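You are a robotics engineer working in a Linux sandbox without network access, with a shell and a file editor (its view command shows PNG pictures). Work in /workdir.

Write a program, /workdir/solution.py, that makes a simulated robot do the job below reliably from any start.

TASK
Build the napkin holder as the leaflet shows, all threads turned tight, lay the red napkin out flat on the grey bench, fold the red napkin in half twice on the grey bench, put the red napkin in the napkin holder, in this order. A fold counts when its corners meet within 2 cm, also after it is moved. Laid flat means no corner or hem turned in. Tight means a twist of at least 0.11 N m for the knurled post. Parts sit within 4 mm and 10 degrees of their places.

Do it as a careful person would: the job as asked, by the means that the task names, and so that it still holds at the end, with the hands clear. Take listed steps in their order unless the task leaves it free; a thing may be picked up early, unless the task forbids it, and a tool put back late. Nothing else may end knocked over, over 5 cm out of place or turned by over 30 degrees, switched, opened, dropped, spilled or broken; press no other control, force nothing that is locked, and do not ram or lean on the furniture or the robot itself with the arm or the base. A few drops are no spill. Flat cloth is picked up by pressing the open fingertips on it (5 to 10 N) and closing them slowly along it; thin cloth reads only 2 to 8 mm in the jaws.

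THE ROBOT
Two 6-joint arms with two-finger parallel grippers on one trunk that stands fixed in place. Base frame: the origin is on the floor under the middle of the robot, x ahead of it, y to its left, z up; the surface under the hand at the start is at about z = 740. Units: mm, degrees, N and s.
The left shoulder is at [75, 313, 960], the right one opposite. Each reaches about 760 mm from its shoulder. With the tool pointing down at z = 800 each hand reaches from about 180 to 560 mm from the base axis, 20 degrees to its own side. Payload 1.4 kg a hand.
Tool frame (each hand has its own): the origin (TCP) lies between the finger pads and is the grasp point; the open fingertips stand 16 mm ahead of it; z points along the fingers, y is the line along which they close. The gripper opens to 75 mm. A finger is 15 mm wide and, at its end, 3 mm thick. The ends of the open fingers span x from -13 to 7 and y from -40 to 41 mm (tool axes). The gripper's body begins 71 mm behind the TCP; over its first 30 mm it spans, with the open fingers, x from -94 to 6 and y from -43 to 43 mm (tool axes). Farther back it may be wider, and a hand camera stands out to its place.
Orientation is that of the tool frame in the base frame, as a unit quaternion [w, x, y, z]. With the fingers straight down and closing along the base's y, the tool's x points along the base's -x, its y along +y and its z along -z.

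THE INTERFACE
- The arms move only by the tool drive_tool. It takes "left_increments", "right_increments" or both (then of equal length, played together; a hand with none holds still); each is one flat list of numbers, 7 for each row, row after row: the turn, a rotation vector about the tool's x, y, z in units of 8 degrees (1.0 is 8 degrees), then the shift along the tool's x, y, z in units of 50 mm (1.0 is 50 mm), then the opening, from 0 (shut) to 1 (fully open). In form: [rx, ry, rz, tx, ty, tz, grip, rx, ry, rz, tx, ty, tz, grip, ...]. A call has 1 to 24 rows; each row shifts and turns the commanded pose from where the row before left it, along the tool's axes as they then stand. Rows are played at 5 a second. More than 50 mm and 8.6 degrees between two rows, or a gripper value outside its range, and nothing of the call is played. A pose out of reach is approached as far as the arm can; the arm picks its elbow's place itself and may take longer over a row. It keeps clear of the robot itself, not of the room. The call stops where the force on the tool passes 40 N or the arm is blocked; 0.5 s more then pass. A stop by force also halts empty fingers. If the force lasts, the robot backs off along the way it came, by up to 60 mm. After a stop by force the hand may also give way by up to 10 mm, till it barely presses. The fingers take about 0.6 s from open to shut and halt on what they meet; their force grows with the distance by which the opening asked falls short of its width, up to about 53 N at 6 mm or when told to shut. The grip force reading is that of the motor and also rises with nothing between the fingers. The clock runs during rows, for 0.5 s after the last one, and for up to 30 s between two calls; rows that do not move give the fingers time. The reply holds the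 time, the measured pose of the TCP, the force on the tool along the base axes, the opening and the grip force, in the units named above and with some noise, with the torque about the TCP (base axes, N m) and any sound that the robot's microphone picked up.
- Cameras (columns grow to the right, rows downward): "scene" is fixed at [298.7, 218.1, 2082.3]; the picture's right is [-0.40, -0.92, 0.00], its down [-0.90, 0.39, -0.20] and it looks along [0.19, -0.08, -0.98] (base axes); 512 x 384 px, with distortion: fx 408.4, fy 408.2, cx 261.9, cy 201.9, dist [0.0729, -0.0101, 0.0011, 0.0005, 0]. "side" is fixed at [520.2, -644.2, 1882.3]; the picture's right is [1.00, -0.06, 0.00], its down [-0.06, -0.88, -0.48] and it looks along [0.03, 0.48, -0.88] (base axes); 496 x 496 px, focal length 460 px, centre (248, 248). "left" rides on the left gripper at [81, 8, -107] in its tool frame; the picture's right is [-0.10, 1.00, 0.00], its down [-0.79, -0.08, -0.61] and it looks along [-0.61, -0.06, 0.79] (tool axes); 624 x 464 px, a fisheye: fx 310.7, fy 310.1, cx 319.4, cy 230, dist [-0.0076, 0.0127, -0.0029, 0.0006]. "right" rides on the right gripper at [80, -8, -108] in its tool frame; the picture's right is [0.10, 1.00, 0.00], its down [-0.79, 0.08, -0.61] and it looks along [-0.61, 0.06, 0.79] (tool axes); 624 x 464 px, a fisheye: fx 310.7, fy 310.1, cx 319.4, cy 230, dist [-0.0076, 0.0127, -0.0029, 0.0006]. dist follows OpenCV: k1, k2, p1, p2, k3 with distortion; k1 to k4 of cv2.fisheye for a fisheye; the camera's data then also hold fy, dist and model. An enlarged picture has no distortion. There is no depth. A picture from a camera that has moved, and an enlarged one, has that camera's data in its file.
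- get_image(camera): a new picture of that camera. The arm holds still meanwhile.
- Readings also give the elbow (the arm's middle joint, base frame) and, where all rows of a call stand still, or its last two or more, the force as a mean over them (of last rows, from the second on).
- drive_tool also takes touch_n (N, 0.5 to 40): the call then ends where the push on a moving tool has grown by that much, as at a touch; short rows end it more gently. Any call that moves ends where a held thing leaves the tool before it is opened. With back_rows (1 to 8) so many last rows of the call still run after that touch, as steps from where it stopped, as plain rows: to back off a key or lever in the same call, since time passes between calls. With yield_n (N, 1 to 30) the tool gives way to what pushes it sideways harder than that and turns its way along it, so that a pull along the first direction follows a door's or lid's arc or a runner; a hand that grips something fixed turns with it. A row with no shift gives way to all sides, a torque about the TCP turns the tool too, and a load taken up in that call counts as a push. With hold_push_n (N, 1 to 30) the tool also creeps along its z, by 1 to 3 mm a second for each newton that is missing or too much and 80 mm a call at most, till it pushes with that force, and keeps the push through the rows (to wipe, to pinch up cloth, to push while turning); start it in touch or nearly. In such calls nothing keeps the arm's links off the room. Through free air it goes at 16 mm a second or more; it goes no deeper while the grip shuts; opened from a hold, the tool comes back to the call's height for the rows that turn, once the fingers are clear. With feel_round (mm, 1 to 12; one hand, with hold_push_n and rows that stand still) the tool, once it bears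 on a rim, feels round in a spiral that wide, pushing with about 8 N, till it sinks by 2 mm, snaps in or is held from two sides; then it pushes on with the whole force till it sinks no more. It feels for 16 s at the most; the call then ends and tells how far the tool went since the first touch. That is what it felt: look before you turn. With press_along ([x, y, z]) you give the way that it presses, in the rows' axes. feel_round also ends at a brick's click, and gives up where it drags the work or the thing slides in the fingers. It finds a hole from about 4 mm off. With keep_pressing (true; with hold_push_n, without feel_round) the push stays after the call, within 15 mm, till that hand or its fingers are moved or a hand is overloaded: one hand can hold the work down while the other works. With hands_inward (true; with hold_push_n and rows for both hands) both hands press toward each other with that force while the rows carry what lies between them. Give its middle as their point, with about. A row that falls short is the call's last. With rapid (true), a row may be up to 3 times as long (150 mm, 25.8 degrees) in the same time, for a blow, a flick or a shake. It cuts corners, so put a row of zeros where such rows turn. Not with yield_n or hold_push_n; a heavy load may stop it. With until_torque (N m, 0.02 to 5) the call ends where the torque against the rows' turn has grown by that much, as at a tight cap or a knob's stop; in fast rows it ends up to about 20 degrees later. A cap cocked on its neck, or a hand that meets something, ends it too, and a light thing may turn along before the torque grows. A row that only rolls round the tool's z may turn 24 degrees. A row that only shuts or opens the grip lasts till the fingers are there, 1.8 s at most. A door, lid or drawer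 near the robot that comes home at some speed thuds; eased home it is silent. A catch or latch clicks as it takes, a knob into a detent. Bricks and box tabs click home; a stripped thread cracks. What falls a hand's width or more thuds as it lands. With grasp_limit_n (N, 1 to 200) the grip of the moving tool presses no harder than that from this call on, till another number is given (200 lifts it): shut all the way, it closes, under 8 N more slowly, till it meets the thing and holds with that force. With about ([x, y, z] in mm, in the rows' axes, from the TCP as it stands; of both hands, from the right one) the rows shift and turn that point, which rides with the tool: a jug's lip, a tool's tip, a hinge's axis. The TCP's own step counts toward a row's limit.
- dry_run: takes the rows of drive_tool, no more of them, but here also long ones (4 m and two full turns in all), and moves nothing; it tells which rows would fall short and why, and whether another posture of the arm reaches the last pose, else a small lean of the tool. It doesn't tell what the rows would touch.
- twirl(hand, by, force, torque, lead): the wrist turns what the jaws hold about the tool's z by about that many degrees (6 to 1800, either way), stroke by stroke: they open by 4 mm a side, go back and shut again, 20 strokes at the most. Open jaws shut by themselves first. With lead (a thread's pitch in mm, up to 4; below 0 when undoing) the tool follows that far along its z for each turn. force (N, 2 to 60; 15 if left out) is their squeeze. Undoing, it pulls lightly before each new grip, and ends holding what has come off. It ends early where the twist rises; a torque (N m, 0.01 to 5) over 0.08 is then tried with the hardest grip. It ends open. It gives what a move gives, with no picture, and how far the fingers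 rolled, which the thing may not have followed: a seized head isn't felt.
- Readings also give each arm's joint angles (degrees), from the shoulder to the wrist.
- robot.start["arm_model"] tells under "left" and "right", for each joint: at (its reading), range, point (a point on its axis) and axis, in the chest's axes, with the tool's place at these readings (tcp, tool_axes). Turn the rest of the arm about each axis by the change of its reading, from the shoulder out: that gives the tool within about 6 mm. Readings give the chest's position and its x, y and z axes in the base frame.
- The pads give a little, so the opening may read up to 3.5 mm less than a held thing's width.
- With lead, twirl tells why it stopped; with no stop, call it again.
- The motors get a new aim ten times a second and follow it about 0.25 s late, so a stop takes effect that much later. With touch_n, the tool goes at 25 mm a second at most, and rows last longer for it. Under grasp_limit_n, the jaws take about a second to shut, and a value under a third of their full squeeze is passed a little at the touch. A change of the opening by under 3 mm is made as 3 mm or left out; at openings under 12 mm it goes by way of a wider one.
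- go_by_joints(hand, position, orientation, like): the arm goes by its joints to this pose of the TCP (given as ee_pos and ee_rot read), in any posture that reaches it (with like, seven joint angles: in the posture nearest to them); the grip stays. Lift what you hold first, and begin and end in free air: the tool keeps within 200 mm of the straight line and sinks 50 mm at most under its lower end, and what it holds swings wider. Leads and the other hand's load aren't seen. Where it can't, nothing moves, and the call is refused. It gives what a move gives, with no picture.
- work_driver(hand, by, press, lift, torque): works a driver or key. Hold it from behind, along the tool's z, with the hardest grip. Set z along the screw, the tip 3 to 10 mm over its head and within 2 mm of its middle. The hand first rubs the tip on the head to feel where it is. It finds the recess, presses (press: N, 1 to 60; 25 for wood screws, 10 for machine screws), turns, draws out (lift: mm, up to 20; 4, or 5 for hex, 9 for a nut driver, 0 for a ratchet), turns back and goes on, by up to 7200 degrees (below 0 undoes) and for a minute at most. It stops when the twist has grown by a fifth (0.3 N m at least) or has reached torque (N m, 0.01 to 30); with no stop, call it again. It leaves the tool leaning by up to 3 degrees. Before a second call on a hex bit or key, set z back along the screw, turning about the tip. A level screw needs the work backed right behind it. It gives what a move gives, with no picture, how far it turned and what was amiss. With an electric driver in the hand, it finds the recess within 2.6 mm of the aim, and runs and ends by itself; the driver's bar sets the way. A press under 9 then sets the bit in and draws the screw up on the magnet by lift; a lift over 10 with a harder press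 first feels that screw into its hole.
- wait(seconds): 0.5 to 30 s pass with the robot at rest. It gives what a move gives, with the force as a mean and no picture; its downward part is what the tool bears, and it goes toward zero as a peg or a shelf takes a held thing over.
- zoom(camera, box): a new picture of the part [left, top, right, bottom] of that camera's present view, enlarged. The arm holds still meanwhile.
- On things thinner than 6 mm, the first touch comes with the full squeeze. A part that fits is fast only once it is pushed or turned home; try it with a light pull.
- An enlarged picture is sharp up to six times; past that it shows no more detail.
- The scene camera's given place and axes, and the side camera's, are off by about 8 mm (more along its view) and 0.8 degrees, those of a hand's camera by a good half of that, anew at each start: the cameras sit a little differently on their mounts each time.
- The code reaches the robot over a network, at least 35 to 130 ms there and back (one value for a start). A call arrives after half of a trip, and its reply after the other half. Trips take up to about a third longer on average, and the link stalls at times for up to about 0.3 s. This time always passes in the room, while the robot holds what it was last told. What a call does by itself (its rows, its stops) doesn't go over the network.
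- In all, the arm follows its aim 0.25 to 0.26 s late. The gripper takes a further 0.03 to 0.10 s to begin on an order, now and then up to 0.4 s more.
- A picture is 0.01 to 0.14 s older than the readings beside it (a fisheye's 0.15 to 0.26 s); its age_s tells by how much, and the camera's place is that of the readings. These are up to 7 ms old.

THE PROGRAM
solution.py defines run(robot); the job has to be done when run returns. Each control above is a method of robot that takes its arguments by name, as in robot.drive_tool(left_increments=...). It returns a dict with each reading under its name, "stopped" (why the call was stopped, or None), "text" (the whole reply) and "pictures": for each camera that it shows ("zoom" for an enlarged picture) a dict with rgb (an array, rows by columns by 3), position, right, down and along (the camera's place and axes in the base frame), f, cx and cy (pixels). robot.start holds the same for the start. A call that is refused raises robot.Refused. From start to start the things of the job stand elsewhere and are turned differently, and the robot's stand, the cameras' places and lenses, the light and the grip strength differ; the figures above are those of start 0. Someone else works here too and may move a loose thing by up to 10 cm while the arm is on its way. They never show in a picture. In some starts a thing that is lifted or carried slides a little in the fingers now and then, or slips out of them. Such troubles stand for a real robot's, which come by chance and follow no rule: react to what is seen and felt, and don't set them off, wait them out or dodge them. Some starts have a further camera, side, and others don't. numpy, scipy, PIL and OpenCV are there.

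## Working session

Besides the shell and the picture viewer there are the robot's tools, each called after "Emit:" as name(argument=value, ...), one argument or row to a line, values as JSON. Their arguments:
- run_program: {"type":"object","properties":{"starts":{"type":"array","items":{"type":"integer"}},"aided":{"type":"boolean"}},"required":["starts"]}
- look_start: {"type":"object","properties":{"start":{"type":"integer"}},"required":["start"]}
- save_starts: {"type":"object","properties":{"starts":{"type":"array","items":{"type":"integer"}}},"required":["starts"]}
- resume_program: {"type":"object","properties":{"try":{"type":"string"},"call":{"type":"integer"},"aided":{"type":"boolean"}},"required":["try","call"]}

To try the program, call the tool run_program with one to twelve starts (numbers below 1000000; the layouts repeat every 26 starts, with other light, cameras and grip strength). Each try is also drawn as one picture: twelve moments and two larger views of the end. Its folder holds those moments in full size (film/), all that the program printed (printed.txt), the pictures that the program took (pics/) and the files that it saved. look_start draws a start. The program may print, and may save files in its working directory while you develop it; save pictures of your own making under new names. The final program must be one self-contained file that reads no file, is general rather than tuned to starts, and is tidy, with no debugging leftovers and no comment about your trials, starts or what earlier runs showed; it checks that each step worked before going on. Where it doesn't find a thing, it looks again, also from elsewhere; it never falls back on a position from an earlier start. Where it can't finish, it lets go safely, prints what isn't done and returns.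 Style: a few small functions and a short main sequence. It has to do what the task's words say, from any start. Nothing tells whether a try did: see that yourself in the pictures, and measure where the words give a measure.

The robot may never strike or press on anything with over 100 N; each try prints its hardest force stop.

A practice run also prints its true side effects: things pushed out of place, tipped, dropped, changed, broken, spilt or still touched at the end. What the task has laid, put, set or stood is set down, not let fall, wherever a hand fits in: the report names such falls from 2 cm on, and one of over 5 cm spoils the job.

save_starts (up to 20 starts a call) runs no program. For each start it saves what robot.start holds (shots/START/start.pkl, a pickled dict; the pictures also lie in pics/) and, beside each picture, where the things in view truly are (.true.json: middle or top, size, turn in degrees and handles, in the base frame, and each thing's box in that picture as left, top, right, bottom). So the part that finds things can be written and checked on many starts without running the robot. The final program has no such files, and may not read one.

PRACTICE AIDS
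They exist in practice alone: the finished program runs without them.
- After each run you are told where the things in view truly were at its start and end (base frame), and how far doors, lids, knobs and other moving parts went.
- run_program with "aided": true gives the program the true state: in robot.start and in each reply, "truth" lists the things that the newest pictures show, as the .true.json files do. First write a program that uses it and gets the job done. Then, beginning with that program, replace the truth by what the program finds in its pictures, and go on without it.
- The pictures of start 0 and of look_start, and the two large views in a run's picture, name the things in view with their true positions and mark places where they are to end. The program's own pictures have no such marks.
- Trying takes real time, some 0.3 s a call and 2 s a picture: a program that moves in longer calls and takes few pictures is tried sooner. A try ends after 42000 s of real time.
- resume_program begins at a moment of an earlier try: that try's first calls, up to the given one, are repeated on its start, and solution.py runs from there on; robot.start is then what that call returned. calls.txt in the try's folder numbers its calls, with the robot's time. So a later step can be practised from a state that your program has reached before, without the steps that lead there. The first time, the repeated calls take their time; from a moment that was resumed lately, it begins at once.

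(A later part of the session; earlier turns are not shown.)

View /workdir/a.png

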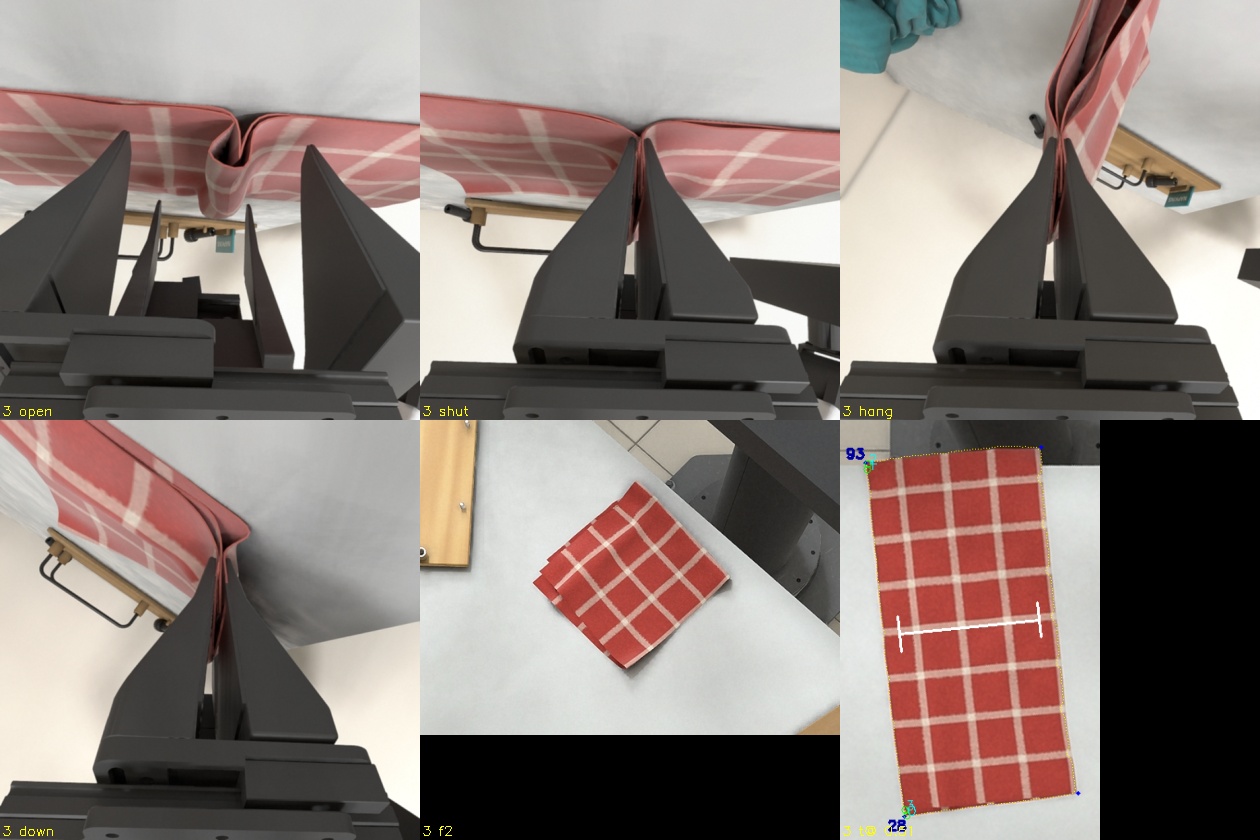

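```bash
cd /workdir; cat src/b_robot.py; grep -n "FINGERTIPS\b" src/a_geometry.py | head -3; grep -n "HAND_BALLS\|def arm_balls" -A12 src/a_geometry.py src/c_plan.py | head -60; cat src/g_cloth.py
```

```text
# ---------------------------------------------------------------- moving the arms

JAW_SPAN = 75.0
JOINT_STIFFNESS = np.array([1.2, 1.2, 1.2, 0.3, 0.2, 0.2])  # N m per degree
FLEX = 0.35  # mm per N by which the arm bends beyond its motors


class Hand:
    """One arm. Poses are true ones: the motors' readings corrected by `offsets` and `base`."""

    def __init__(self, rig, name, side):
        self.rig, self.name, self.side = rig, name, side
        self.offsets, self.base = np.zeros(6), np.zeros(3)
        self.update(rig.robot.start)
        self.command = self.read.copy()
        self.opening = self.width
        self.mount = inv(self.read) @ View(rig.robot.start["pictures"][name]).pose
        self.part = self.grip = self.grasp = None

    def update(self, reply):
        w, x, y, z = reply[self.name + "_ee_rot"]
        self.read = pose(reply[self.name + "_ee_pos"], Rotation.from_quat([x, y, z, w]).as_matrix())
        self.width, self.squeeze = reply[self.name + "_grip_width"], reply[self.name + "_grasp_force"]
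        self.force = np.array(reply.get(self.name + "_mean force", reply[self.name + "_wrist_force"]))

    def true(self, read):
        q = inverse(self.side, read)
        return moved(forward(self.side, q + self.offsets) @ inv(forward(self.side, q)) @ read, self.base)

    def motors(self, tool):
        """What the motors read at one or many true poses."""
        q = self.joints(tool)
        return forward(self.side, q) @ inv(forward(self.side, q + self.offsets)) @ moved(tool, -self.base)

    def joints(self, tools):
        """Motor angles for one or many true poses."""
        tools = np.array(tools)
        tools[..., :3, 3] -= self.base
        return inverse(self.side, tools) - self.offsets

    def slack(self, tools):
        return joint_slack(self.joints(tools))

    @property
    def pose(self):
        return self.true(self.read)

    @property
    def aim(self):
        return self.true(self.command)

    def line(self, goal, step=45.0, start=None):
        """Poses along the straight way to the goal."""
        start = self.aim if start is None else start
        length, angle = apart(start, goal)
        count = int(max(1, np.ceil(length / step), np.ceil(angle / 7.5)))
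        return [blend(start, goal, (i + 1) / count) for i in range(count)]

    def arc(self, goal, start=None):
        """Poses along the way on which all joints turn evenly."""
        start = self.aim if start is None else start
        q0, q1 = self.joints(start), self.joints(goal)
        count = max(2, int(np.abs(q1 - q0).max() / 7))
        while True:
            path = [moved(forward(self.side, q + self.offsets), self.base) for q in np.linspace(q0, q1, count + 1)]
            steps = np.array([apart(a, b) for a, b in zip(path, path[1:])]).max(0) / [45, 7.5]
            if steps.max() <= 1:
                return path[1:]
            count = max(count + 1, int(count * steps.max()))

    def rows(self, path):
        """Turn (pose, opening) pairs into increments, and advance the commanded pose."""
        out = []
        for goal, opening in path:
            if self.slack(goal) < -8:
                raise Mishap(f"the {self.name} hand cannot reach {at(goal).round()}")
            command = self.motors(goal)
            step = untwist(inv(self.command) @ command)
            out += [*(step[3:] / 8), *(step[:3] / 50), np.clip(opening / JAW_SPAN, 0, 1)]
            self.command, self.opening = command, opening
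        return [float(v) for v in out]

    def follow(self, poses, opening=None, **options):
        opening = self.opening if opening is None else opening
        return self.rig.drive({self: [(p, opening) for p in poses]}, **options)

    def go(self, goal, step=45.0, opening=None, **options):
        return self.follow(self.line(goal, step), opening, **options)

    def nudge(self, by, step=45.0, **options):
        return self.go(moved(self.aim, by), step, **options)

    def jaws(self, opening, **options):
        """Set the opening and give the fingers time."""
        self.follow([self.aim] * 2, opening, **options)
        return self.width

    def settle(self, goal, within=1.0, tries=5):
        return self.rig.settle({self: goal}, within, tries)

    def corrected(self, goal, gain=0.8, most=18.0):
        """The aim that should bring the soft joints from where they rest to the goal."""
        q = self.joints(self.aim) + gain * (self.joints(goal) - self.joints(self.pose))
        aim = moved(forward(self.side, q + self.offsets), self.base) if joint_slack(q) > 0 else goal
        return aim if apart(aim, goal)[0] < most else goal

    def pushing(self, tool, force, point=(0, 0, 0)):
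        """The aim that makes the soft joints bear on something at this pose with a force at a point of the tool."""
        q = self.joints(tool) + self.offsets
        ways = [carry(forward(self.side, q + 0.01 * e) - forward(self.side, q), point) for e in np.eye(6)]
        torques = np.array(ways) @ force / np.radians(0.01) / 1000
        return moved(forward(self.side, q + torques / JOINT_STIFFNESS), self.base)

    def picture(self):
        return self.mounted(self.rig.picture(self.name))

    def mounted(self, view):
        view.hand, view.tool, view.width = self, self.pose, self.width
        view.pose = view.tool @ self.mount
        return view


class Rig:
    """The robot with both hands and its cameras."""

    def __init__(self, robot):
        self.robot = robot
        self.left, self.right = Hand(self, "left", 1), Hand(self, "right", -1)
        self.hands = (self.left, self.right)
        self.scene_pose = View(robot.start["pictures"]["scene"]).pose
        self.heard = ""

    def other(self, hand):
        return self.left if hand is self.right else self.right

    def update(self, reply):
        for hand in self.hands:
            hand.update(reply)
            if hand.part is not None:
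                hand.part.pose = hand.pose @ hand.grasp
        self.reply = reply
        self.heard += reply.get("heard") or ""
        return reply

    def drive(self, paths, **options):
        """Play (pose, opening) pairs for one or both hands; returns why they were cut short, if they were."""
        count = max(len(path) for path in paths.values())
        paths = {hand: [(hand.aim, None)] + path + path[-1:] * (count - len(path)) for hand, path in paths.items()}
        longest = np.array([47.0, 8.1]) * (3 if options.get("rapid") else 1)
        cuts = np.max([[np.ceil(apart(a, b) / longest + 1e-6).max() for (a, _), (b, _) in zip(path, path[1:])] for path in paths.values()], 0)
        paths = {hand: [(blend(a, b, (i + 1) / n), opening) for (a, _), (b, opening), n in zip(path, path[1:], cuts) for i in range(int(n))]
                 for hand, path in paths.items()}
        for first in range(0, int(cuts.sum()), 24):
            rows = {hand.name + "_increments": hand.rows(path[first:first + 24]) for hand, path in paths.items()}
            reply = self.update(self.robot.drive_tool(**rows, **options))
            if reply["stopped"] or "hand out of reach" in reply["text"]:
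                for hand in paths:
                    hand.command = hand.read.copy()
                return reply["stopped"] or "out of reach"
        return None

    def settle(self, goals, within=1.0, tries=5):
        """Correct the aims till the hands rest at their goals."""
        for _ in range(tries):
            off = {hand: goal for hand, goal in goals.items()
                   if np.any(np.array(apart(hand.pose, goal)) > [within, 0.5 * within])}
            if not off:
                break
            self.drive({hand: [(p, hand.opening) for p in hand.line(hand.corrected(goal))] for hand, goal in off.items()})

    def picture(self, camera):
        return View(self.robot.get_image(camera=camera)["pictures"][camera])

    def overview(self):
        view = self.picture("scene")
        view.pose = self.scene_pose
        return view

    def zoom(self, view, points, least=80):
        """An enlarged picture of the part of a view that holds the points."""
        pixels = np.clip(view.project(points), 0, view.size)
        half = np.maximum(np.ptp(pixels, axis=0) / 2 + 6, least / 2 * view.size / view.size.max())
        half = np.minimum(half, view.size / 2)
        middle = np.clip((pixels.min(0) + pixels.max(0)) / 2, half, view.size - half)
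        corners = [int(round(v)) for v in np.r_[middle - half, middle + half]]
        camera = view.hand.name if view.hand else "scene"
        near = View(self.robot.zoom(camera=camera, box=corners)["pictures"]["zoom"])
        near.pose, near.hand, near.tool, near.width = view.pose, view.hand, view.tool, view.width
        return near
src/c_plan.py:80:def arm_balls(hand, tool, width=None):
src/c_plan.py-81-    upper, fore, wrist, _ = arm_frames(hand.side, hand.joints(tool))
src/c_plan.py-82-    links = np.r_[np.linspace(at(upper), at(fore), 5), np.linspace(at(fore), at(wrist), 5)]
src/c_plan.py-83-    return np.r_[place_balls(tool, hand_balls(hand.opening if width is None else width)), np.c_[links, np.full(10, 64.0)]]
src/c_plan.py-84-
src/c_plan.py-85-
src/c_plan.py-86-def route(room, hand, goal, margin):
src/c_plan.py-87-    """A free way through the air to the goal, as poses."""
src/c_plan.py-88-    start = hand.aim
src/c_plan.py-89-    ends = room.clearance(hand, [start, goal])
src/c_plan.py-90-    best, best_gap = None, -np.inf
src/c_plan.py-91-    aside, inward, chance = hand.side * 110 * Y + 40 * Z, 60 * Z - 180 * X, room.chance
src/c_plan.py-92-    ways = [(0, 0, 0), (50 * Z, 50 * Z, 0), (0, 90 * Z, 0), (90 * Z, 0, 0), (110 * Z, 110 * Z, 0), (0, aside, 0), (aside, 0, 0), (aside, aside, 0),


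# ---------------------------------------------------------------- seeing the napkin

NAPKIN, CLOTH_Z = 375.0, BENCH_Z + 2
STRIPES, FIRST_STRIPE = 50.0, 38.5  # from stripe to stripe, and about how far the first is from a hem
Tip = collections.namedtuple("Tip", "place ways angle true")  # a kink of the outline; `true` is near 1 at a flat corner of the napkin


def redness(logs):
    """High on the napkin, low on its stripes, and about nil on grey and on wood."""
    return logs @ np.float32([1.0, -1.7, 0.7])


def square_to(way):
    return np.array([-way[1], way[0]])


def strip(start, way, steps, aside):
    """Points at steps along a way, each in a row that reaches aside."""
    return start + steps[:, None, None] * way + aside


def stripe_wave(reds, steps):
    """The stripes of a strip as a complex wave, whose angle tells where they lie."""
    profile = reds.mean(1)
    return (profile.mean() - profile) @ np.exp(2j * np.pi * steps / STRIPES)


def wave_shift(wave):
    return np.angle(wave) * STRIPES / (2 * np.pi)


class Cloth:
    """The napkin as it lies in a plan of the bench."""

    def __init__(self, plan, grey):
        self.plan, cell = plan, plan.cell
        red = redness(plan.logs - grey)
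        self.red = red = (red - np.median(red[plan.seen & (red < 0.2)])) * plan.seen
        strong = cv2.morphologyEx(np.uint8(red > 0.35), cv2.MORPH_OPEN, disc(3 / cell))
        mask = cv2.morphologyEx(strong, cv2.MORPH_CLOSE, disc(16 / cell)) | cv2.dilate(strong, disc(16 / cell)) & (red > 0.08)
        mask = np.uint8(cv2.GaussianBlur(np.float32(mask), (0, 0), 2 / cell) > 0.7)
        contour = max(cv2.findContours(mask, cv2.RETR_EXTERNAL, cv2.CHAIN_APPROX_NONE)[0], key=cv2.contourArea, default=None)
        require(contour is not None and cv2.contourArea(contour) * cell ** 2 > 8000, "the napkin is not in sight")
        self.mask = cv2.drawContours(np.zeros_like(mask), [contour], 0, 1, -1)
        self.depth = cv2.distanceTransform(self.mask, cv2.DIST_L2, 5) * cell
        self.share = self.mask.sum() * (cell / NAPKIN) ** 2
        self.centre = plan.place(np.argwhere(self.mask).mean(0))
        line = ndimage.gaussian_filter1d(plan.place(contour[:, 0, ::-1]), 1.5, axis=0, mode="wrap")
        gone = np.r_[0, np.cumsum(norm(np.diff(line, axis=0)))]
        self.outline = np.stack([np.interp(np.arange(0, gone[-1]), gone, c) for c in line.T], -1)
        slope = sum(part * cv2.Sobel(cv2.GaussianBlur(red, (0, 0), 1.5 / cell), -1, *order) for part, order in ((1, (0, 1)), (1j, (1, 0))))
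        self.weave = slope ** 4 / (np.abs(slope) ** 2 + 1e-6) * (self.depth > 5)

    def read(self, image, points):
        cells = self.plan.cells(points)[..., ::-1]
        return sample(np.float32(image), cells.reshape(len(cells), -1, 2)).reshape(cells.shape[:-1])

    def squareness(self, where, way):
        """From -1 to 1, how well the stripes in a part of the plan run along and across a direction."""
        weave = self.weave[where]
        return (weave.sum() / complex(*unit(way)) ** 4).real / (np.abs(weave).sum() + 1e-3)

    def tips(self, arm=26):
        ahead, behind = (unit(np.roll(self.outline, s, 0) - self.outline) for s in (-arm, arm))
        angles = np.degrees(np.arccos(np.clip((ahead * behind).sum(1), -1, 1)))
        angles[self.read(self.mask, self.outline + 8 * unit(ahead + behind)) < 0.5] = 180
        return [self.tip(i, angles[i]) for i in np.flatnonzero((angles == ndimage.minimum_filter1d(angles, arm, mode="wrap")) & (angles < 155))]

    def tip(self, index, angle):
        sides = [np.take(self.outline, index + s * np.arange(8, 52), 0, mode="wrap") for s in (1, -1)]
        ways = np.array([unit(side[22:].mean(0) - side[:22].mean(0)) for side in sides])
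        bent = max(np.ptp(side @ square_to(way)) for side, way in zip(sides, ways))
        place = sides[0].mean(0) + ways[0] * np.linalg.lstsq(np.c_[ways[0], -ways[1]], sides[1].mean(0) - sides[0].mean(0), rcond=None)[0][0]
        stripes = self.squareness(norm(self.plan.points[..., :2] - place) < 70, turn(Z, 45)[:2, :2] @ ways.sum(0))
        steps = np.arange(12, 12 + STRIPES)
        tucks = [wave_shift(stripe_wave(self.read(self.red, strip(place, way, steps, steps[::4, None] * other)), steps - FIRST_STRIPE)) for way, other in (ways, ways[::-1])]
        flaws = np.array([abs(ways[0] @ ways[1]) / 0.35, bent / 7, norm(place - self.outline[index]) / 12, (1 - stripes) / 0.7, *np.divide(tucks, 9)])
        return Tip(place if flaws[2] < 0.7 else self.outline[index], ways, angle, float(np.exp(-(flaws ** 4).sum())))

    def rectangle(self):
        """The pose of the smallest rectangle round the napkin, with y along its longer sides, and its size."""
        middle, size, angle = cv2.minAreaRect(np.float32(self.outline))
        return flat_pose(*middle, angle + 90 * (size[0] > size[1])), np.sort(size)


def find_napkin(room):
    """Look at the napkin from above, with the hands out of the way."""
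    park(room, *room.rig.hands)
    wide = room.rig.overview()
    outline = Cloth(bench_plan(room, wide, CLOTH_Z, 2.0), room.grey).outline
    low, high = outline.min(0) - 30, outline.max(0) + 30
    near = room.rig.zoom(wide, box(*zip(low, high), (CLOTH_Z,)))
    return Cloth(Plan(near, CLOTH_Z, low, high, 1.0), room.grey)


def seen_shift(hand, cloth, place, guess, reach=18):
    """How far the hand's own camera finds the cloth round a place from where the plan has it."""
    view = hand.picture()
    plan = Plan(view, CLOTH_Z, place + guess[:2] - 64, place + guess[:2] + 64, 1.0)
    valid = plan.seen & ~shaded(plan, view, place_balls(hand.pose, hand_balls(hand.width)[:-8]))
    points = np.dstack(np.mgrid[:128 + 2 * reach, :128 + 2 * reach]) + plan.low - reach - guess[:2]
    scores = cv2.matchTemplate(cloth.read(cloth.red, points), cv2.GaussianBlur(redness(plan.logs), (0, 0), 1.5), cv2.TM_CCOEFF_NORMED, mask=np.uint8(valid))
    best = np.unravel_index(np.nan_to_num(scores).argmax(), scores.shape)
    print("   seen", hand.name, reach - np.array(best), scores[best], valid.mean())
    return guess + np.r_[reach - np.array(best), 0.0] * (scores[best] > 0.75)


def off_middle(hand, cloth, pinch, drawn):
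    """By the stripes in the hand's picture, how far along its closing way the jaws stand from the cloth's point that is to be pinched.
    The cloth has been drawn in from each side by about `drawn`."""
    view, tip, steps = hand.picture(), carry(hand.pose, FINGERTIPS)[:2], 27 + hand.width / 2 + np.arange(STRIPES)
    aside = np.arange(0, 16, 2)[:, None] * square_to(pinch.closing) * np.sign(square_to(pinch.closing) @ (cloth.centre - pinch.place))
    pulls = []
    for way in (pinch.closing, -pinch.closing):
        pixels = view.project(np.pad(strip(tip, way, steps, aside), [(0, 0), (0, 0), (0, 1)], constant_values=CLOTH_Z))
        seen = stripe_wave(redness(np.log(sample(view.rgb, pixels) + 20.0)), steps)
        planned = stripe_wave(cloth.read(cloth.red, strip(pinch.place, way, steps + drawn, aside)), steps)
        pulls.append(wave_shift(planned / seen))
    return (pulls[0] - pulls[1]) / 2
```

```bash
cd /workdir; grep -n "FINGERTIPS =\|FINGERTIPS," src/[abc]*.py | head -3; sed -n 1,79p src/c_plan.py
```

```text
src/a_zshapes.py:5:FINGERTIPS = np.array([0.0, 0.0, 16.0])


# ---------------------------------------------------------------- the room, and ways through it

TRUNK = [Block(shift(0, 0, 822), (148, 420, 22), 21), Block(shift(0, 0, 1000), (0, 0, 600), 45)]
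TRUNK += [Block(shift(60, y, 900), (0, 0, 80), 68) for y in (-300, 300)]


class Room:
    """What is known of the bench and the things on it."""

    def __init__(self, robot):
        self.rig = Rig(robot)
        self.bench = self.holder = self.board = None
        self.parts, self.heap, self.clutter = [], [], []
        self.mishaps, self.chance = 0, np.random.default_rng(0)

    def whims(self, shape):
        """Random additions to the scores of plans, so that after mishaps other plans get their turn."""
        return self.chance.normal(0, min(self.mishaps, 4), shape)

    def fixtures(self):
        """The bench, and walls that may stand beside and behind it."""
        x, y = BENCH_SIZE / 2
        return [Block(self.bench @ shift(z=-200), (x, y, 200)), Block(self.bench @ shift(y=y + 215), (2000, 200, 2000)),
                Block(self.bench @ shift(x=x + 200), (200, 2000, 2000))]

    def obstacles(self, without=()):
        blocks = self.fixtures() + self.heap + self.clutter
        if self.holder is not None:
            blocks += [Block(self.holder, (HOLDER_HALF, HOLDER_HALF, HOLDER_TOP)), Block(self.board, (*BOARD_HALF, BOARD_TOP))]
            blocks += [capsule(*carry(self.board, [(x, y, 5), (x, y, 24)]), 8) for x in (-35, 35) for y in (-22, 140)]
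            blocks += [capsule(*carry(self.holder, [(x, y, 5), (x, y, SOCKET_TOP - 6)]), 7)
                       for x in (-SOCKET_X, SOCKET_X) for y in (-SOCKET_Y, SOCKET_Y)]
            blocks += [Block(self.holder @ shift(y=SLOT_Y), (39, 6, SLOT_TOP)), Block(self.board @ shift(y=-128), (24, 7, 22))]
            blocks += [Block(self.holder @ shift(x, STUD_Y), (0, 0, STUD_TOP - 3), 3) for x in (-STUD_X, STUD_X)]
            blocks += [Block(self.board @ shift(x, -75), (0, 0, 16), 3) for x in (-41, 41)]
        for part in self.parts:
            if part not in without and part.pose is not None:
                blocks += part.blocks()
        return blocks

    def clearance(self, hand, tools, width=None, without=(), other=None, load=True):
        """For each tool pose, the least distance from the hand and its load to anything else."""
        tools = np.asarray(tools).reshape(-1, 4, 4)
        balls = hand_balls(hand.opening if width is None else width)
        if hand.part is not None and load:
            balls = np.r_[balls, place_balls(hand.grasp, hand.part.balls)]
        points, least = place_balls(tools, balls)[..., :3], trunk_gap(hand, tools, balls)
        for block in self.obstacles([*without, hand.part]):
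            near = norm(tools[:, :3, 3] - block.centre) < block.reach + 340
            if near.any():
                least[near] = np.minimum(least[near], (block.distance(points[near]) - balls[:, 3]).min(1))
        partner = self.rig.other(hand)
        if other is not False:
            theirs = arm_balls(partner, partner.aim if other is None else other) + [0, 0, 0, 20]
            theirs = theirs[theirs[:, 3] > 29]
            least = np.minimum(least, (norm(points[:, balls[:, 3] > 9, None] - theirs[:, :3])
                                       - balls[balls[:, 3] > 9, 3:] - theirs[:, 3]).min((1, 2)))
        return least


def place_balls(poses, balls):
    """Balls carried by one or many poses."""
    centres = balls[:, :3] @ np.swapaxes(poses[..., :3, :3], -1, -2) + poses[..., None, :3, 3]
    return np.concatenate([centres, np.broadcast_to(balls[:, 3:], (*centres.shape[:-1], 1))], -1)


def trunk_gap(hand, tools, balls):
    """The room left to the robot's own trunk, which it keeps clear of by its motors' readings."""
    points = place_balls(hand.motors(tools), balls)[..., :3]
    return np.min([block.distance(points) - balls[:, 3] for block in TRUNK], (0, -1))


def ball_gap(a, b):
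    """The least distance from one or many sets of balls to another."""
    return (norm(a[..., None, :3] - b[:, :3]) - a[..., None, 3] - b[:, 3]).min((-1, -2))
```

```bash
cd /workdir; sed -n 1,30p src/a_zshapes.py
```

```text
# ---------------------------------------------------------------- shapes

FINGERTIPS = np.array([0.0, 0.0, 16.0])
FINGER_TIP = np.array([[6.0, 0.3, 16], [-5.7, 0.3, 16], [6.0, 2.8, 16], [-5.7, 2.8, 16], [6.55, 0.3, 12.1], [6.55, 3.2, 12.1],
                       [6.56, 0.3, -11.3], [6.56, 7.4, -11.3], [-26.8, 0.3, -11.3]])
FINGER_ROOT = np.r_[FINGER_TIP[-3:], [[6.7, 5.1, -53], [6.7, 24.8, -53], [-52.4, 5.1, -44.1]]]


def gripper(width, look=None):
    """The hand as its own camera sees it."""
    fingers = [Solid((part + [0, width / 2, 0]) * [1, s, 1], look) for s in (1, -1) for part in (FINGER_TIP, FINGER_ROOT)]
    return fingers + [Solid(box((-60, 10), (-width / 2 - 32, width / 2 + 32), (-100, -52)))]


BENCH_SIZE = np.array([790.0, 1190.0])
HOLDER_HALF, HOLDER_TOP = 142.0, 12.0
BOARD_HALF, BOARD_TOP = np.array([75.0, 150.0]), 9.0
SOCKET_X, SOCKET_Y, SOCKET_TOP = 131.0, 81.0, 25.0
STUD_X, STUD_Y, STUD_TOP = 60.0, 131.0, 22.0
SLOT_Y, SLOT_TOP = -130.5, 25.0

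HOLDER = ([Solid(box((-HOLDER_HALF, HOLDER_HALF), (-HOLDER_HALF, HOLDER_HALF), (4, HOLDER_TOP)), "wood", hides=False),
           Solid(box((-40, 40), (SLOT_Y - 6.5, SLOT_Y + 6.5), (HOLDER_TOP, SLOT_TOP)), "dark")]
          + [Solid(rod((x, y, HOLDER_TOP), (x, y, SOCKET_TOP), 8, 8))
             for x in (-SOCKET_X, SOCKET_X) for y in (-SOCKET_Y, SOCKET_Y)])
STUDS = [Solid(np.r_[rod((x, STUD_Y, HOLDER_TOP), (x, STUD_Y, STUD_TOP - 1), 3), rod((x, STUD_Y, STUD_TOP - 1), (x, STUD_Y, STUD_TOP), 2)], "metal")
         for x in (-STUD_X, STUD_X)]
RIMS = [Solid(rod((x, y, SOCKET_TOP - 0.3), (x, y, SOCKET_TOP), 6.8), "metal") for x in (-SOCKET_X, SOCKET_X) for y in (-SOCKET_Y, SOCKET_Y)]
```

```bash
cd /workdir; ./py - <<'E'
from sub import sub
sub('h_handling.py','''for pinch in self.pinches[sign] for lean in {*pinch.leans, *np.negative(pinch.leans)} for yaw in (90, -90)]
''','''for pinch in self.pinches[sign] for lean in {*pinch.leans, *np.negative(pinch.leans)} for yaw in (90, -90)]
        options = [(cost, pinch, tool) for cost, pinch, tool in options if not pinch.edge or sign * (tool[:3, [0, 2]].T @ self.start[:3, 1]).max(initial=0) <= 0 and (sign * tool[:3, [0, 2]].T @ self.start[:3, 1]).max() < 0]
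''')
sub('h_handling.py','''if not pinch.edge or sign * (tool[:3, [0, 2]].T @ self.start[:3, 1]).max(initial=0) <= 0 and (sign * tool[:3, [0, 2]].T @ self.start[:3, 1]).max() < 0]''','''if not pinch.edge or (sign * tool[:3, [0, 2]].T @ self.start[:3, 1]).max() < 0]''')
E
cat > tests/t2.py <<'E'
VARS = [dict(both=1, lead=1, W=28, deep=9)]
def first_t(run):
    import re
    return int(re.search(r'checkpoint t_\d+: call (\d+)', open(f'/workdir/runs/{run}/log.txt').read())[1])
def edge_view(room, h, name):
    v = h.picture(); z = room.rig.zoom(v, carry(h.pose, box((0, -35), (-58, 58), (-35, 50)))); keep(z, name)
def phase(cloth, pinch):
    steps = np.arange(-75, 75); aside = np.arange(0, 16, 2)[:, None] * square_to(pinch.closing) * np.sign(square_to(pinch.closing) @ (cloth.centre - pinch.place))
    return wave_shift(stripe_wave(cloth.read(cloth.red, strip(pinch.place, pinch.closing, steps, aside)), steps))
def plan_fold2(room, c, opened, inset=9, leans=(35, 30)):
    frame, size = c.rectangle(); way = frame[:2, 0] * np.sign(frame[:2, 0] @ opened)
    ps = [middle_pinch(c, at(frame)[:2] + s * size[0] / 2 * way, -s * way, inset, 74, False, 7, 6)._replace(leans=leans, edge=True) for s in (1, -1)]
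    ph = np.array([phase(c, p) for p in ps]); print('   phases', ph)
    return fold_drape(room, [p._replace(place=p.place + (f - ph.mean()) * p.closing) for p, f in zip(ps, ph)])
def state(d, frame):
    d.room.rig.robot.get_image(camera='scene'); tc = tcs(d.room); p = carry(inv(frame), tc)
    return f'{pair_gaps(tc)[-1]:3d} x' + ' '.join('%4.0f' % v for v in p[:, 0]) + ' y' + ' '.join('%4.0f' % v for v in np.abs(p[:, 1])) + ' z' + ' '.join('%3.0f' % v for v in p[:, 2]) + f' {[h.width for h in d.room.rig.hands]}'
def draw(rig, rests, end, press=7, pace=6):
    pressed = lambda h, w, share=1.0, jig=0.0: (h.pushing(rests[h], -share * press * Z, FINGERTIPS) @ shift(jig), w)
    rig.drive({h: [pressed(h, h.opening, s) for s in (0, 0.3, 0.6, 1, 1)] + [pressed(h, w, 1, 0.6 * (i % 2)) for i, w in enumerate([*np.arange(h.opening, end, -pace)[1:], end, end])] for h in rests})
@guard
def run(robot):
    src = f'090_start{start_no()}'
    room, _ = restore(robot, src, first_t(src)); relink(room); rig = room.rig; var = VARS[(run_no() - 118) // 2 % len(VARS)]; say(var)
    for h in rig.hands: h.squeeze = 0
    c = look(room, 't'); tag[0] = 'f2'
    d = plan_fold2(room, c, unit(c.tc.mean(0)[:2] - c.centre), var['deep']); mark(c, d); say('start', state(d, d.start), round(d.cost))
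    T = {hand: (path[0], d.grips[hand][1]) for hand, path in d.paths(0, 1).items()}
    inw = {h: -d.grips[h][0] * d.start[:3, 1] for h in T}; side = var['lead'] * -d.start[:3, 0]
    O = min(T, key=lambda h: norm(T[h][1].place - c.tc.mean(0)[:2]))
    for h, (t, p) in T.items(): travel(room, h, moved(t, 45 * Z), p.opening)
    goal = lambda z, i=0, s=0: {h: moved(t, z * Z + i * inw[h] + s * side + d.shifts[h]) for h, (t, p) in T.items()}
    DR = 18 - var['deep']
    sweep(rig, {h: [g] for h, g in goal(4, DR).items()}, 20); rig.settle(goal(4, DR), 2.0, 1)
    for h, (t, p) in T.items(): d.shifts[h] = seen_shift(h, c, p.place, np.zeros(3))
    rig.settle(goal(4, DR), 1.3, 3); rests = {h: moved(h.aim, -6 * Z) for h in T}
    draw(rig, rests, var['W'])
    now = {h: at(h.pose) - at(goal(0, DR)[h]) for h in T}; say('draw ', state(d, d.start), [(v @ d.start[:3, :3]).round(1).tolist() for v in now.values()])
    for h in T: d.shifts[h] = d.shifts[h] + (now[h][2] + 2.5) * Z + (now[h] @ side) * side
    G = 44; out = -var['deep'] - 13
    rig.drive({h: [(goal(z, i, s)[h], w) for z, i, s, w in ((2, DR, 0, var['W']), (8, DR, 0, var['W']), (8, DR, 0, G), (8, DR, 0, G), (8, -6, 0, G), (8, out, 0, G), (7, out, 12, G), (6, out, G / 2 + 2, G), (3, out, G / 2 + 2, G))] for h in T})
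    rig.settle(goal(3, out, G / 2 + 2), 1.3, 3); say('out  ', state(d, d.start)); edge_view(room, O, 'out'); edge_view(room, rig.other(O), 'outc')
    base = {h: at(h.aim) - at(goal(3, out, G / 2 + 2)[h]) for h in T}
    rig.drive({h: [(moved(goal(3, i, G / 2 + 2)[h], base[h]), G) for i in np.linspace(out, 0, 5)[1:]] for h in T}); rig.settle(goal(3, 0, G / 2 + 2), 1.5, 2)
    say('in   ', state(d, d.start)); edge_view(room, O, 'in'); edge_view(room, rig.other(O), 'inc')
    base = {h: at(h.aim) - at(goal(3, 0, G / 2 + 2)[h]) for h in T}
    rig.drive({h: [(moved(goal(3, 0, max(w, 6) / 2 + 2)[h], base[h]), w) for w in (38, 32, 26, 20, 14, 0, 0, 0)] for h in T})
    for _ in range(5):
        if any(h.squeeze < 25 for h in T): rig.update(rig.robot.wait(seconds=0.7))
    say('shut ', state(d, d.start)); edge_view(room, O, 'shut')
    for h in T: d.shifts[h] = d.shifts[h] + 3 * Z
    sweep(rig, d.paths(1, 7), 40); rig.update(rig.robot.wait(seconds=1.0)); sweep(rig, d.paths(7, 8), 15); landing = 8 + len(d.pull.swing)
    edge_view(room, O, 'hang'); say('hang ', state(d, d.end)); snap(room, 'hang', ['side'])
    rig.drive({hand: [(tool, 0) for tool in path] for hand, path in d.paths(8, landing).items()}, rapid=True); sweep(rig, d.paths(landing, -2), 14)
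    edge_view(room, O, 'down'); say('down ', state(d, d.end))
    aims = {h: h.aim for h in T}; outw = {h: d.grips[h][0] * d.end[:3, 1] for h in T}
    rig.drive({h: [(moved(aims[h], o * outw[h] + z * Z), 14) for o, z in ((0, 0), (0, 0), (0, 0), (8, 0), (16, 0), (24, 0), (32, 4), (40, 30), (40, 60))] for h in T})
    c = look(room, 'f2'); say('laid ', state(d, d.end))
E
python3 build.py tests/cloth_common.py tests/t2.py
cat > dev/off1.py <<'E'
from vc import *
import lib
src=open('/workdir/tests/t2.py').read().split('@guard')[0]; exec(src,lib.__dict__)
for r,n in (('090_start2',106),('090_start3',109)):
    room=ck(r,n); room=room[0] if isinstance(room,tuple) else room; c=cl(r,'t_2')
    for L in (25,30,35,38):
        d=lib.plan_fold2(room,c,unit(c.tc.mean(0)-c.centre),leans=(L,)); print(r,L,d.cost,[(h.name,round(heading(t[0][:3,0])),[round(float(np.degrees(np.arccos(-p[2,2])))) for p in t[[0,6,-1]]]) for h,t in d.paths(0).items()])
E
cd dev; ../py off1.py | grep -v phases
```

```text
090_start2 25 inf []
090_start2 30 inf []
090_start2 35 inf []
090_start2 38 inf []
090_start3 25 inf []
090_start3 30 inf []
090_start3 35 21.269665755686766 [('left', -84, [35, 41, 45]), ('right', 96, [35, 41, 45])]
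090_start3 38 inf []
```

```bash
cd /workdir; cat > dev/off2.py <<'E'
from vc import *
import lib
src=open('/workdir/tests/t2.py').read().split('@guard')[0]; exec(src,lib.__dict__)
for r,n in (('090_start2',106),('090_start3',109)):
    room=ck(r,n); room=room[0] if isinstance(room,tuple) else room; c=cl(r,'t_2')
    for L in (25,30,35,38):
        d=lib.plan_fold2(room,c,unit(c.tc.mean(0)-c.centre),leans=(L,)); T=[]
        for h in room.rig.hands:
            sign=h.side*np.sign(d.stops[:,1,1].sum()); p=d.pinches[sign][0]
            for lean in (L,-L):
              for yaw in (90,-90):
                tool=flat_pose(*p.place, heading(p.closing), CLOTH_Z + abs(lean) / 10) @ turn(X, lean) @ turn(Z, yaw) @ DOWN @ pose(-FINGERTIPS)
                if (sign*tool[:3,[0,2]].T@d.start[:3,1]).max()<0:
                    tools,_=d.tools(h,sign,p,inv(d.start@shift(y=sign*d.span/2))@tool,d.span); T.append(tools)
                    cl_=room.clearance(h,moved(tools,8*Z),42,other=False); s=h.slack(tools)
                    print(r,L,h.name,at(tool).round(),round(heading(tool[:3,0])),'slack',s.min().round(),s.argmin(),'clear',cl_.min().round(),cl_.argmin())
        print('  apart',lib.hands_apart(room.rig,*T).round())
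E
cd dev; ../py off2.py | grep -v phases
```

```text
090_start2 25 left [488. 151. 759.] -130 slack 1.0 14 clear 4.0 13
090_start2 25 right [370.  16. 759.] 50 slack -59.0 0 clear 5.0 13
  apart 60.0
090_start2 30 left [489. 152. 759.] -130 slack 2.0 0 clear 4.0 13
090_start2 30 right [369.  15. 759.] 50 slack -59.0 0 clear 5.0 13
  apart 84.0
090_start2 35 left [490. 153. 759.] -130 slack -10.0 0 clear 3.0 13
090_start2 35 right [368.  14. 759.] 50 slack -59.0 0 clear 5.0 13
  apart 110.0
090_start2 38 left [490. 154. 758.] -130 slack -17.0 0 clear -2.0 13
090_start2 38 right [368.  13. 758.] 50 slack -59.0 0 clear 0.0 13
  apart 120.0
090_start3 25 left [412. 115. 759.] -84 slack -3.0 14 clear 4.0 13
090_start3 25 right [430. -63. 759.] 96 slack 2.0 14 clear 4.0 13
  apart 60.0
090_start3 30 left [412. 117. 759.] -84 slack 0.0 14 clear 4.0 13
090_start3 30 right [430. -64. 759.] 96 slack 5.0 14 clear 4.0 13
  apart 88.0
090_start3 35 left [412. 118. 759.] -84 slack 3.0 14 clear 4.0 13
090_start3 35 right [430. -65. 759.] 96 slack 7.0 14 clear 4.0 13
  apart 116.0
090_start3 38 left [412. 118. 758.] -84 slack 4.0 14 clear -1.0 13
090_start3 38 right [430. -66. 758.] 96 slack 8.0 14 clear -1.0 13
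  apart 133.0
```

Emit:
resume_program(
  try="090_start3",
  call=109,
  aided=true,
)

```text
start 3: the program ran to its end; ended at 248 s after 54 calls; force stops 0; side effects: napkin on the floor; picture: runs/118_start3/film.png
truly, at the start (base frame, mm): napkin holder middle [508.0, -368.0, 752.0], turned 42.0 degrees; name plate middle [340.0, 391.0, 769.0], turned -103.0 degrees; wire rail middle [527.0, 383.0, 778.0], turned -103.0 degrees; knurled post middle [647.0, 407.0, 751.0], turned 43.0 degrees; wire rail middle [510.0, 315.0, 778.0], turned -103.0 degrees; knurled post middle [386.0, 378.0, 760.0], turned -58.0 degrees; red napkin middle [506.0, -6.0, 759.0], its own corners [[539.0, 16.0, 741.0], [593.0, -76.0, 742.0], [491.0, -103.0, 741.0], [377.0, 105.0, 741.0]], 24% lying open; grey bench top [648.0, -20.0, 740.0], turned -90.0 degrees; napkin holder top [508.0, -368.0, 752.0], turned 42.0 degrees; rail board middle [465.0, 361.0, 755.0], turned -103.0 degrees
truly, at the end (base frame, mm): napkin holder middle [508.0, -368.0, 752.0], turned 42.0 degrees; name plate middle [339.0, 391.0, 769.0], turned -103.0 degrees; wire rail middle [527.0, 383.0, 778.0], turned -103.0 degrees; knurled post middle [647.0, 407.0, 751.0], turned 43.0 degrees; wire rail middle [510.0, 315.0, 778.0], turned -103.0 degrees; knurled post middle [386.0, 378.0, 760.0], turned -58.0 degrees; red napkin middle [254.0, 508.0, 12.0], its own corners [[241.0, 392.0, 1.0], [268.0, 424.0, 5.0], [269.0, 425.0, 7.0], [259.0, 404.0, 1.0]], 20% lying open; grey bench top [648.0, -20.0, 740.0], turned -90.0 degrees; napkin holder top [508.0, -368.0, 752.0], turned 42.0 degrees; rail board middle [465.0, 361.0, 755.0], turned -103.0 degrees
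{'both': 1, 'lead': 1, 'W': 28, 'deep': 9}
start 382 x 196 -181 -186  190 y  86   92   91   88 z -1  -1   4  -1 [0.0, 0.0] 18
draw  336 x 170 -161 -166  162 y  88   92   91   88 z -1  -1   3  -1 [27.5, 26.9] [[-2.3, -3.2, -0.2], [-1.5, 2.3, 1.9]]
out   339 x 170 -163 -169  162 y  87   91   90   88 z -1  -1   3  -1 [44.5, 43.9]
in    339 x 170 -164 -169  161 y  87   91   90   88 z -1  -1   3  -1 [44.5, 43.9]
shut  330 x 173 -157 -149  165 y  82   88   95   83 z -1  -1   4  -1 [8.8, 2.7]
hang   59 x 253  234  224  251 y  69   79   91   72 z  6  38  52  21 [9.2, 2.7]
down   56 x 189  155  137  177 y  72   79   93   74 z -1  -1  -1  -1 [9.2, 2.7]
EXC Mishap('the napkin is not in sight') ['look:2672', 'find_napkin:2095', '__init__:2047', 'require:31']
```

```bash
cd /workdir/dev; rm -f ../a.png; ../py pick.py 118 4 320 3/out 3/in 3/shut 3/hang 3/outc 3/inc 3/down 3/f2
```

```text
(no output)
```

View /workdir/a.png

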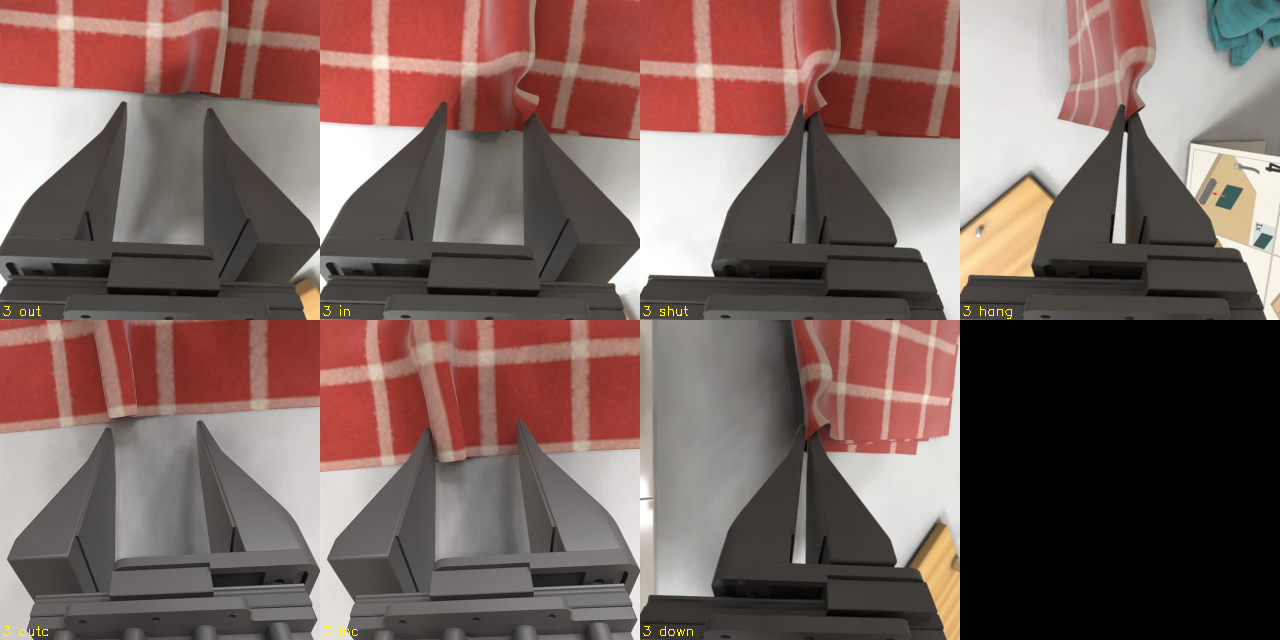

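```bash
cd /workdir; ./py - <<'E'
s=open('/workdir/tests/t2.py').read()
a=s.index("    draw(rig, rests, var['W'])"); b=s.index("    for h in T: d.shifts[h] = d.shifts[h] + 3 * Z")
s=s[:a]+'''    for k, W in enumerate(var['W']):
        if k: rig.drive({h: [(moved(rests[h], z * Z), w) for z, w in ((6, h.opening), (10, h.opening), (10, 74), (10, 74), (10, 74), (6, 74))] for h in T})
        draw(rig, rests, W)
        now = {h: at(h.pose) - at(goal(0, DR)[h]) for h in T}; say('draw ', state(d, d.start), [(v @ d.start[:3, :3]).round(1).tolist() for v in now.values()]); edge_view(room, O, f'draw{k}')
    for h in T: d.shifts[h] = d.shifts[h] + (now[h][2] + 2.5) * Z + (now[h] @ side) * side
    rig.drive({h: [(goal(z, i)[h], w) for z, i, w in ((2, DR, W), (6, DR, W + 4), (6, DR / 2, W + 4), (5, 0, W + 4), (3, 0, W + 4))] for h in T})
    rig.settle(goal(3), 1.3, 3); say('out  ', state(d, d.start)); edge_view(room, O, 'out')
    rig.drive({h: [(h.aim, w) for w in (22, 16, 0, 0, 0)] for h in T})
    for _ in range(5):
        if any(h.squeeze < 25 for h in T): rig.update(rig.robot.wait(seconds=0.7))
    say('shut ', state(d, d.start)); edge_view(room, O, 'shut'); edge_view(room, rig.other(O), 'shutc')
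    d.stops[6:8] = moved(d.stops[6:8], -var['less'] * Z)
'''+s[b:]
s=s.replace("VARS = [dict(both=1, lead=1, W=28, deep=9)]","VARS = [dict(lead=1, W=(28, 26), deep=6, less=25)]").replace("DR = 18 - var['deep']","DR = 16 - var['deep']")
s=s.replace("+ z * Z), 14) for o, z","+ z * Z), 30) for o, z")
open('/workdir/tests/t3.py','w').write(s)
E
python3 build.py tests/cloth_common.py tests/t3.py
```

```text
(no output)
```

Emit:
resume_program(
  try="090_start3",
  call=109,
  aided=true,
)

```text
start 3: the program ran to its end; ended at 252 s after 52 calls; force stops 0; side effects: none; picture: runs/119_start3/film.png
truly, at the start (base frame, mm): napkin holder middle [508.0, -368.0, 752.0], turned 42.0 degrees; name plate middle [340.0, 391.0, 769.0], turned -103.0 degrees; wire rail middle [527.0, 383.0, 778.0], turned -103.0 degrees; knurled post middle [647.0, 407.0, 751.0], turned 43.0 degrees; wire rail middle [510.0, 315.0, 778.0], turned -103.0 degrees; knurled post middle [386.0, 378.0, 760.0], turned -58.0 degrees; red napkin middle [506.0, -6.0, 759.0], its own corners [[539.0, 16.0, 741.0], [593.0, -76.0, 742.0], [491.0, -103.0, 741.0], [377.0, 105.0, 741.0]], 24% lying open; grey bench top [648.0, -20.0, 740.0], turned -90.0 degrees; napkin holder top [508.0, -368.0, 752.0], turned 42.0 degrees; rail board middle [465.0, 361.0, 755.0], turned -103.0 degrees
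truly, at the end (base frame, mm): napkin holder middle [508.0, -368.0, 752.0], turned 42.0 degrees; name plate middle [340.0, 391.0, 769.0], turned -103.0 degrees; wire rail middle [527.0, 383.0, 778.0], turned -103.0 degrees; knurled post middle [647.0, 407.0, 751.0], turned 43.0 degrees; wire rail middle [510.0, 315.0, 778.0], turned -103.0 degrees; knurled post middle [386.0, 378.0, 760.0], turned -58.0 degrees; red napkin middle [379.0, 4.0, 743.0], its own corners [[497.0, -72.0, 742.0], [453.0, -87.0, 741.0], [446.0, -90.0, 741.0], [481.0, -81.0, 741.0]], 28% lying open; grey bench top [648.0, -20.0, 740.0], turned -90.0 degrees; napkin holder top [508.0, -368.0, 752.0], turned 42.0 degrees; rail board middle [465.0, 361.0, 755.0], turned -103.0 degrees
{'lead': 1, 'W': (28, 26), 'deep': 6, 'less': 25}
start 382 x 196 -181 -186  190 y  86   92   91   88 z -1  -1   4  -1 [0.0, 0.0] 17
draw  337 x 172 -160 -165  165 y  85   94   94   85 z -1  -1   3   0 [27.2, 27.2] [[-2.6, -1.6, -0.4], [-0.9, 2.5, 1.7]]
draw  313 x 169 -137 -143  160 y  72   96   95   75 z -1  -1   1  -1 [25.2, 24.5] [[-3.4, -0.8, -0.4], [-0.8, 3.4, 1.7]]
out   316 x 169 -141 -147  160 y  73   95   95   76 z -1  -1   2  -1 [29.9, 30.3]
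shut  310 x 169 -139 -140  159 y  74   91   93   78 z -1  -1   1  -1 [2.0, 2.7]
hang   41 x 242  228  221  257 y  69   80   82   78 z -1  27  28   9 [2.0, 2.7]
down   53 x 174  130  124  158 y  74   88   92   82 z  0  -1  -1  -1 [2.0, 2.7]
laid   54 x 175  131  124  159 y  73   88   91   82 z  0  -1  -1  -1 [30.3, 29.6]
```

```bash
cd /workdir/dev; rm -f ../a.png; ../py pick.py 119 4 320 3/draw0 3/draw1 3/out 3/shut 3/shutc 3/hang 3/down 3/f2
```

```text
(no output)
```

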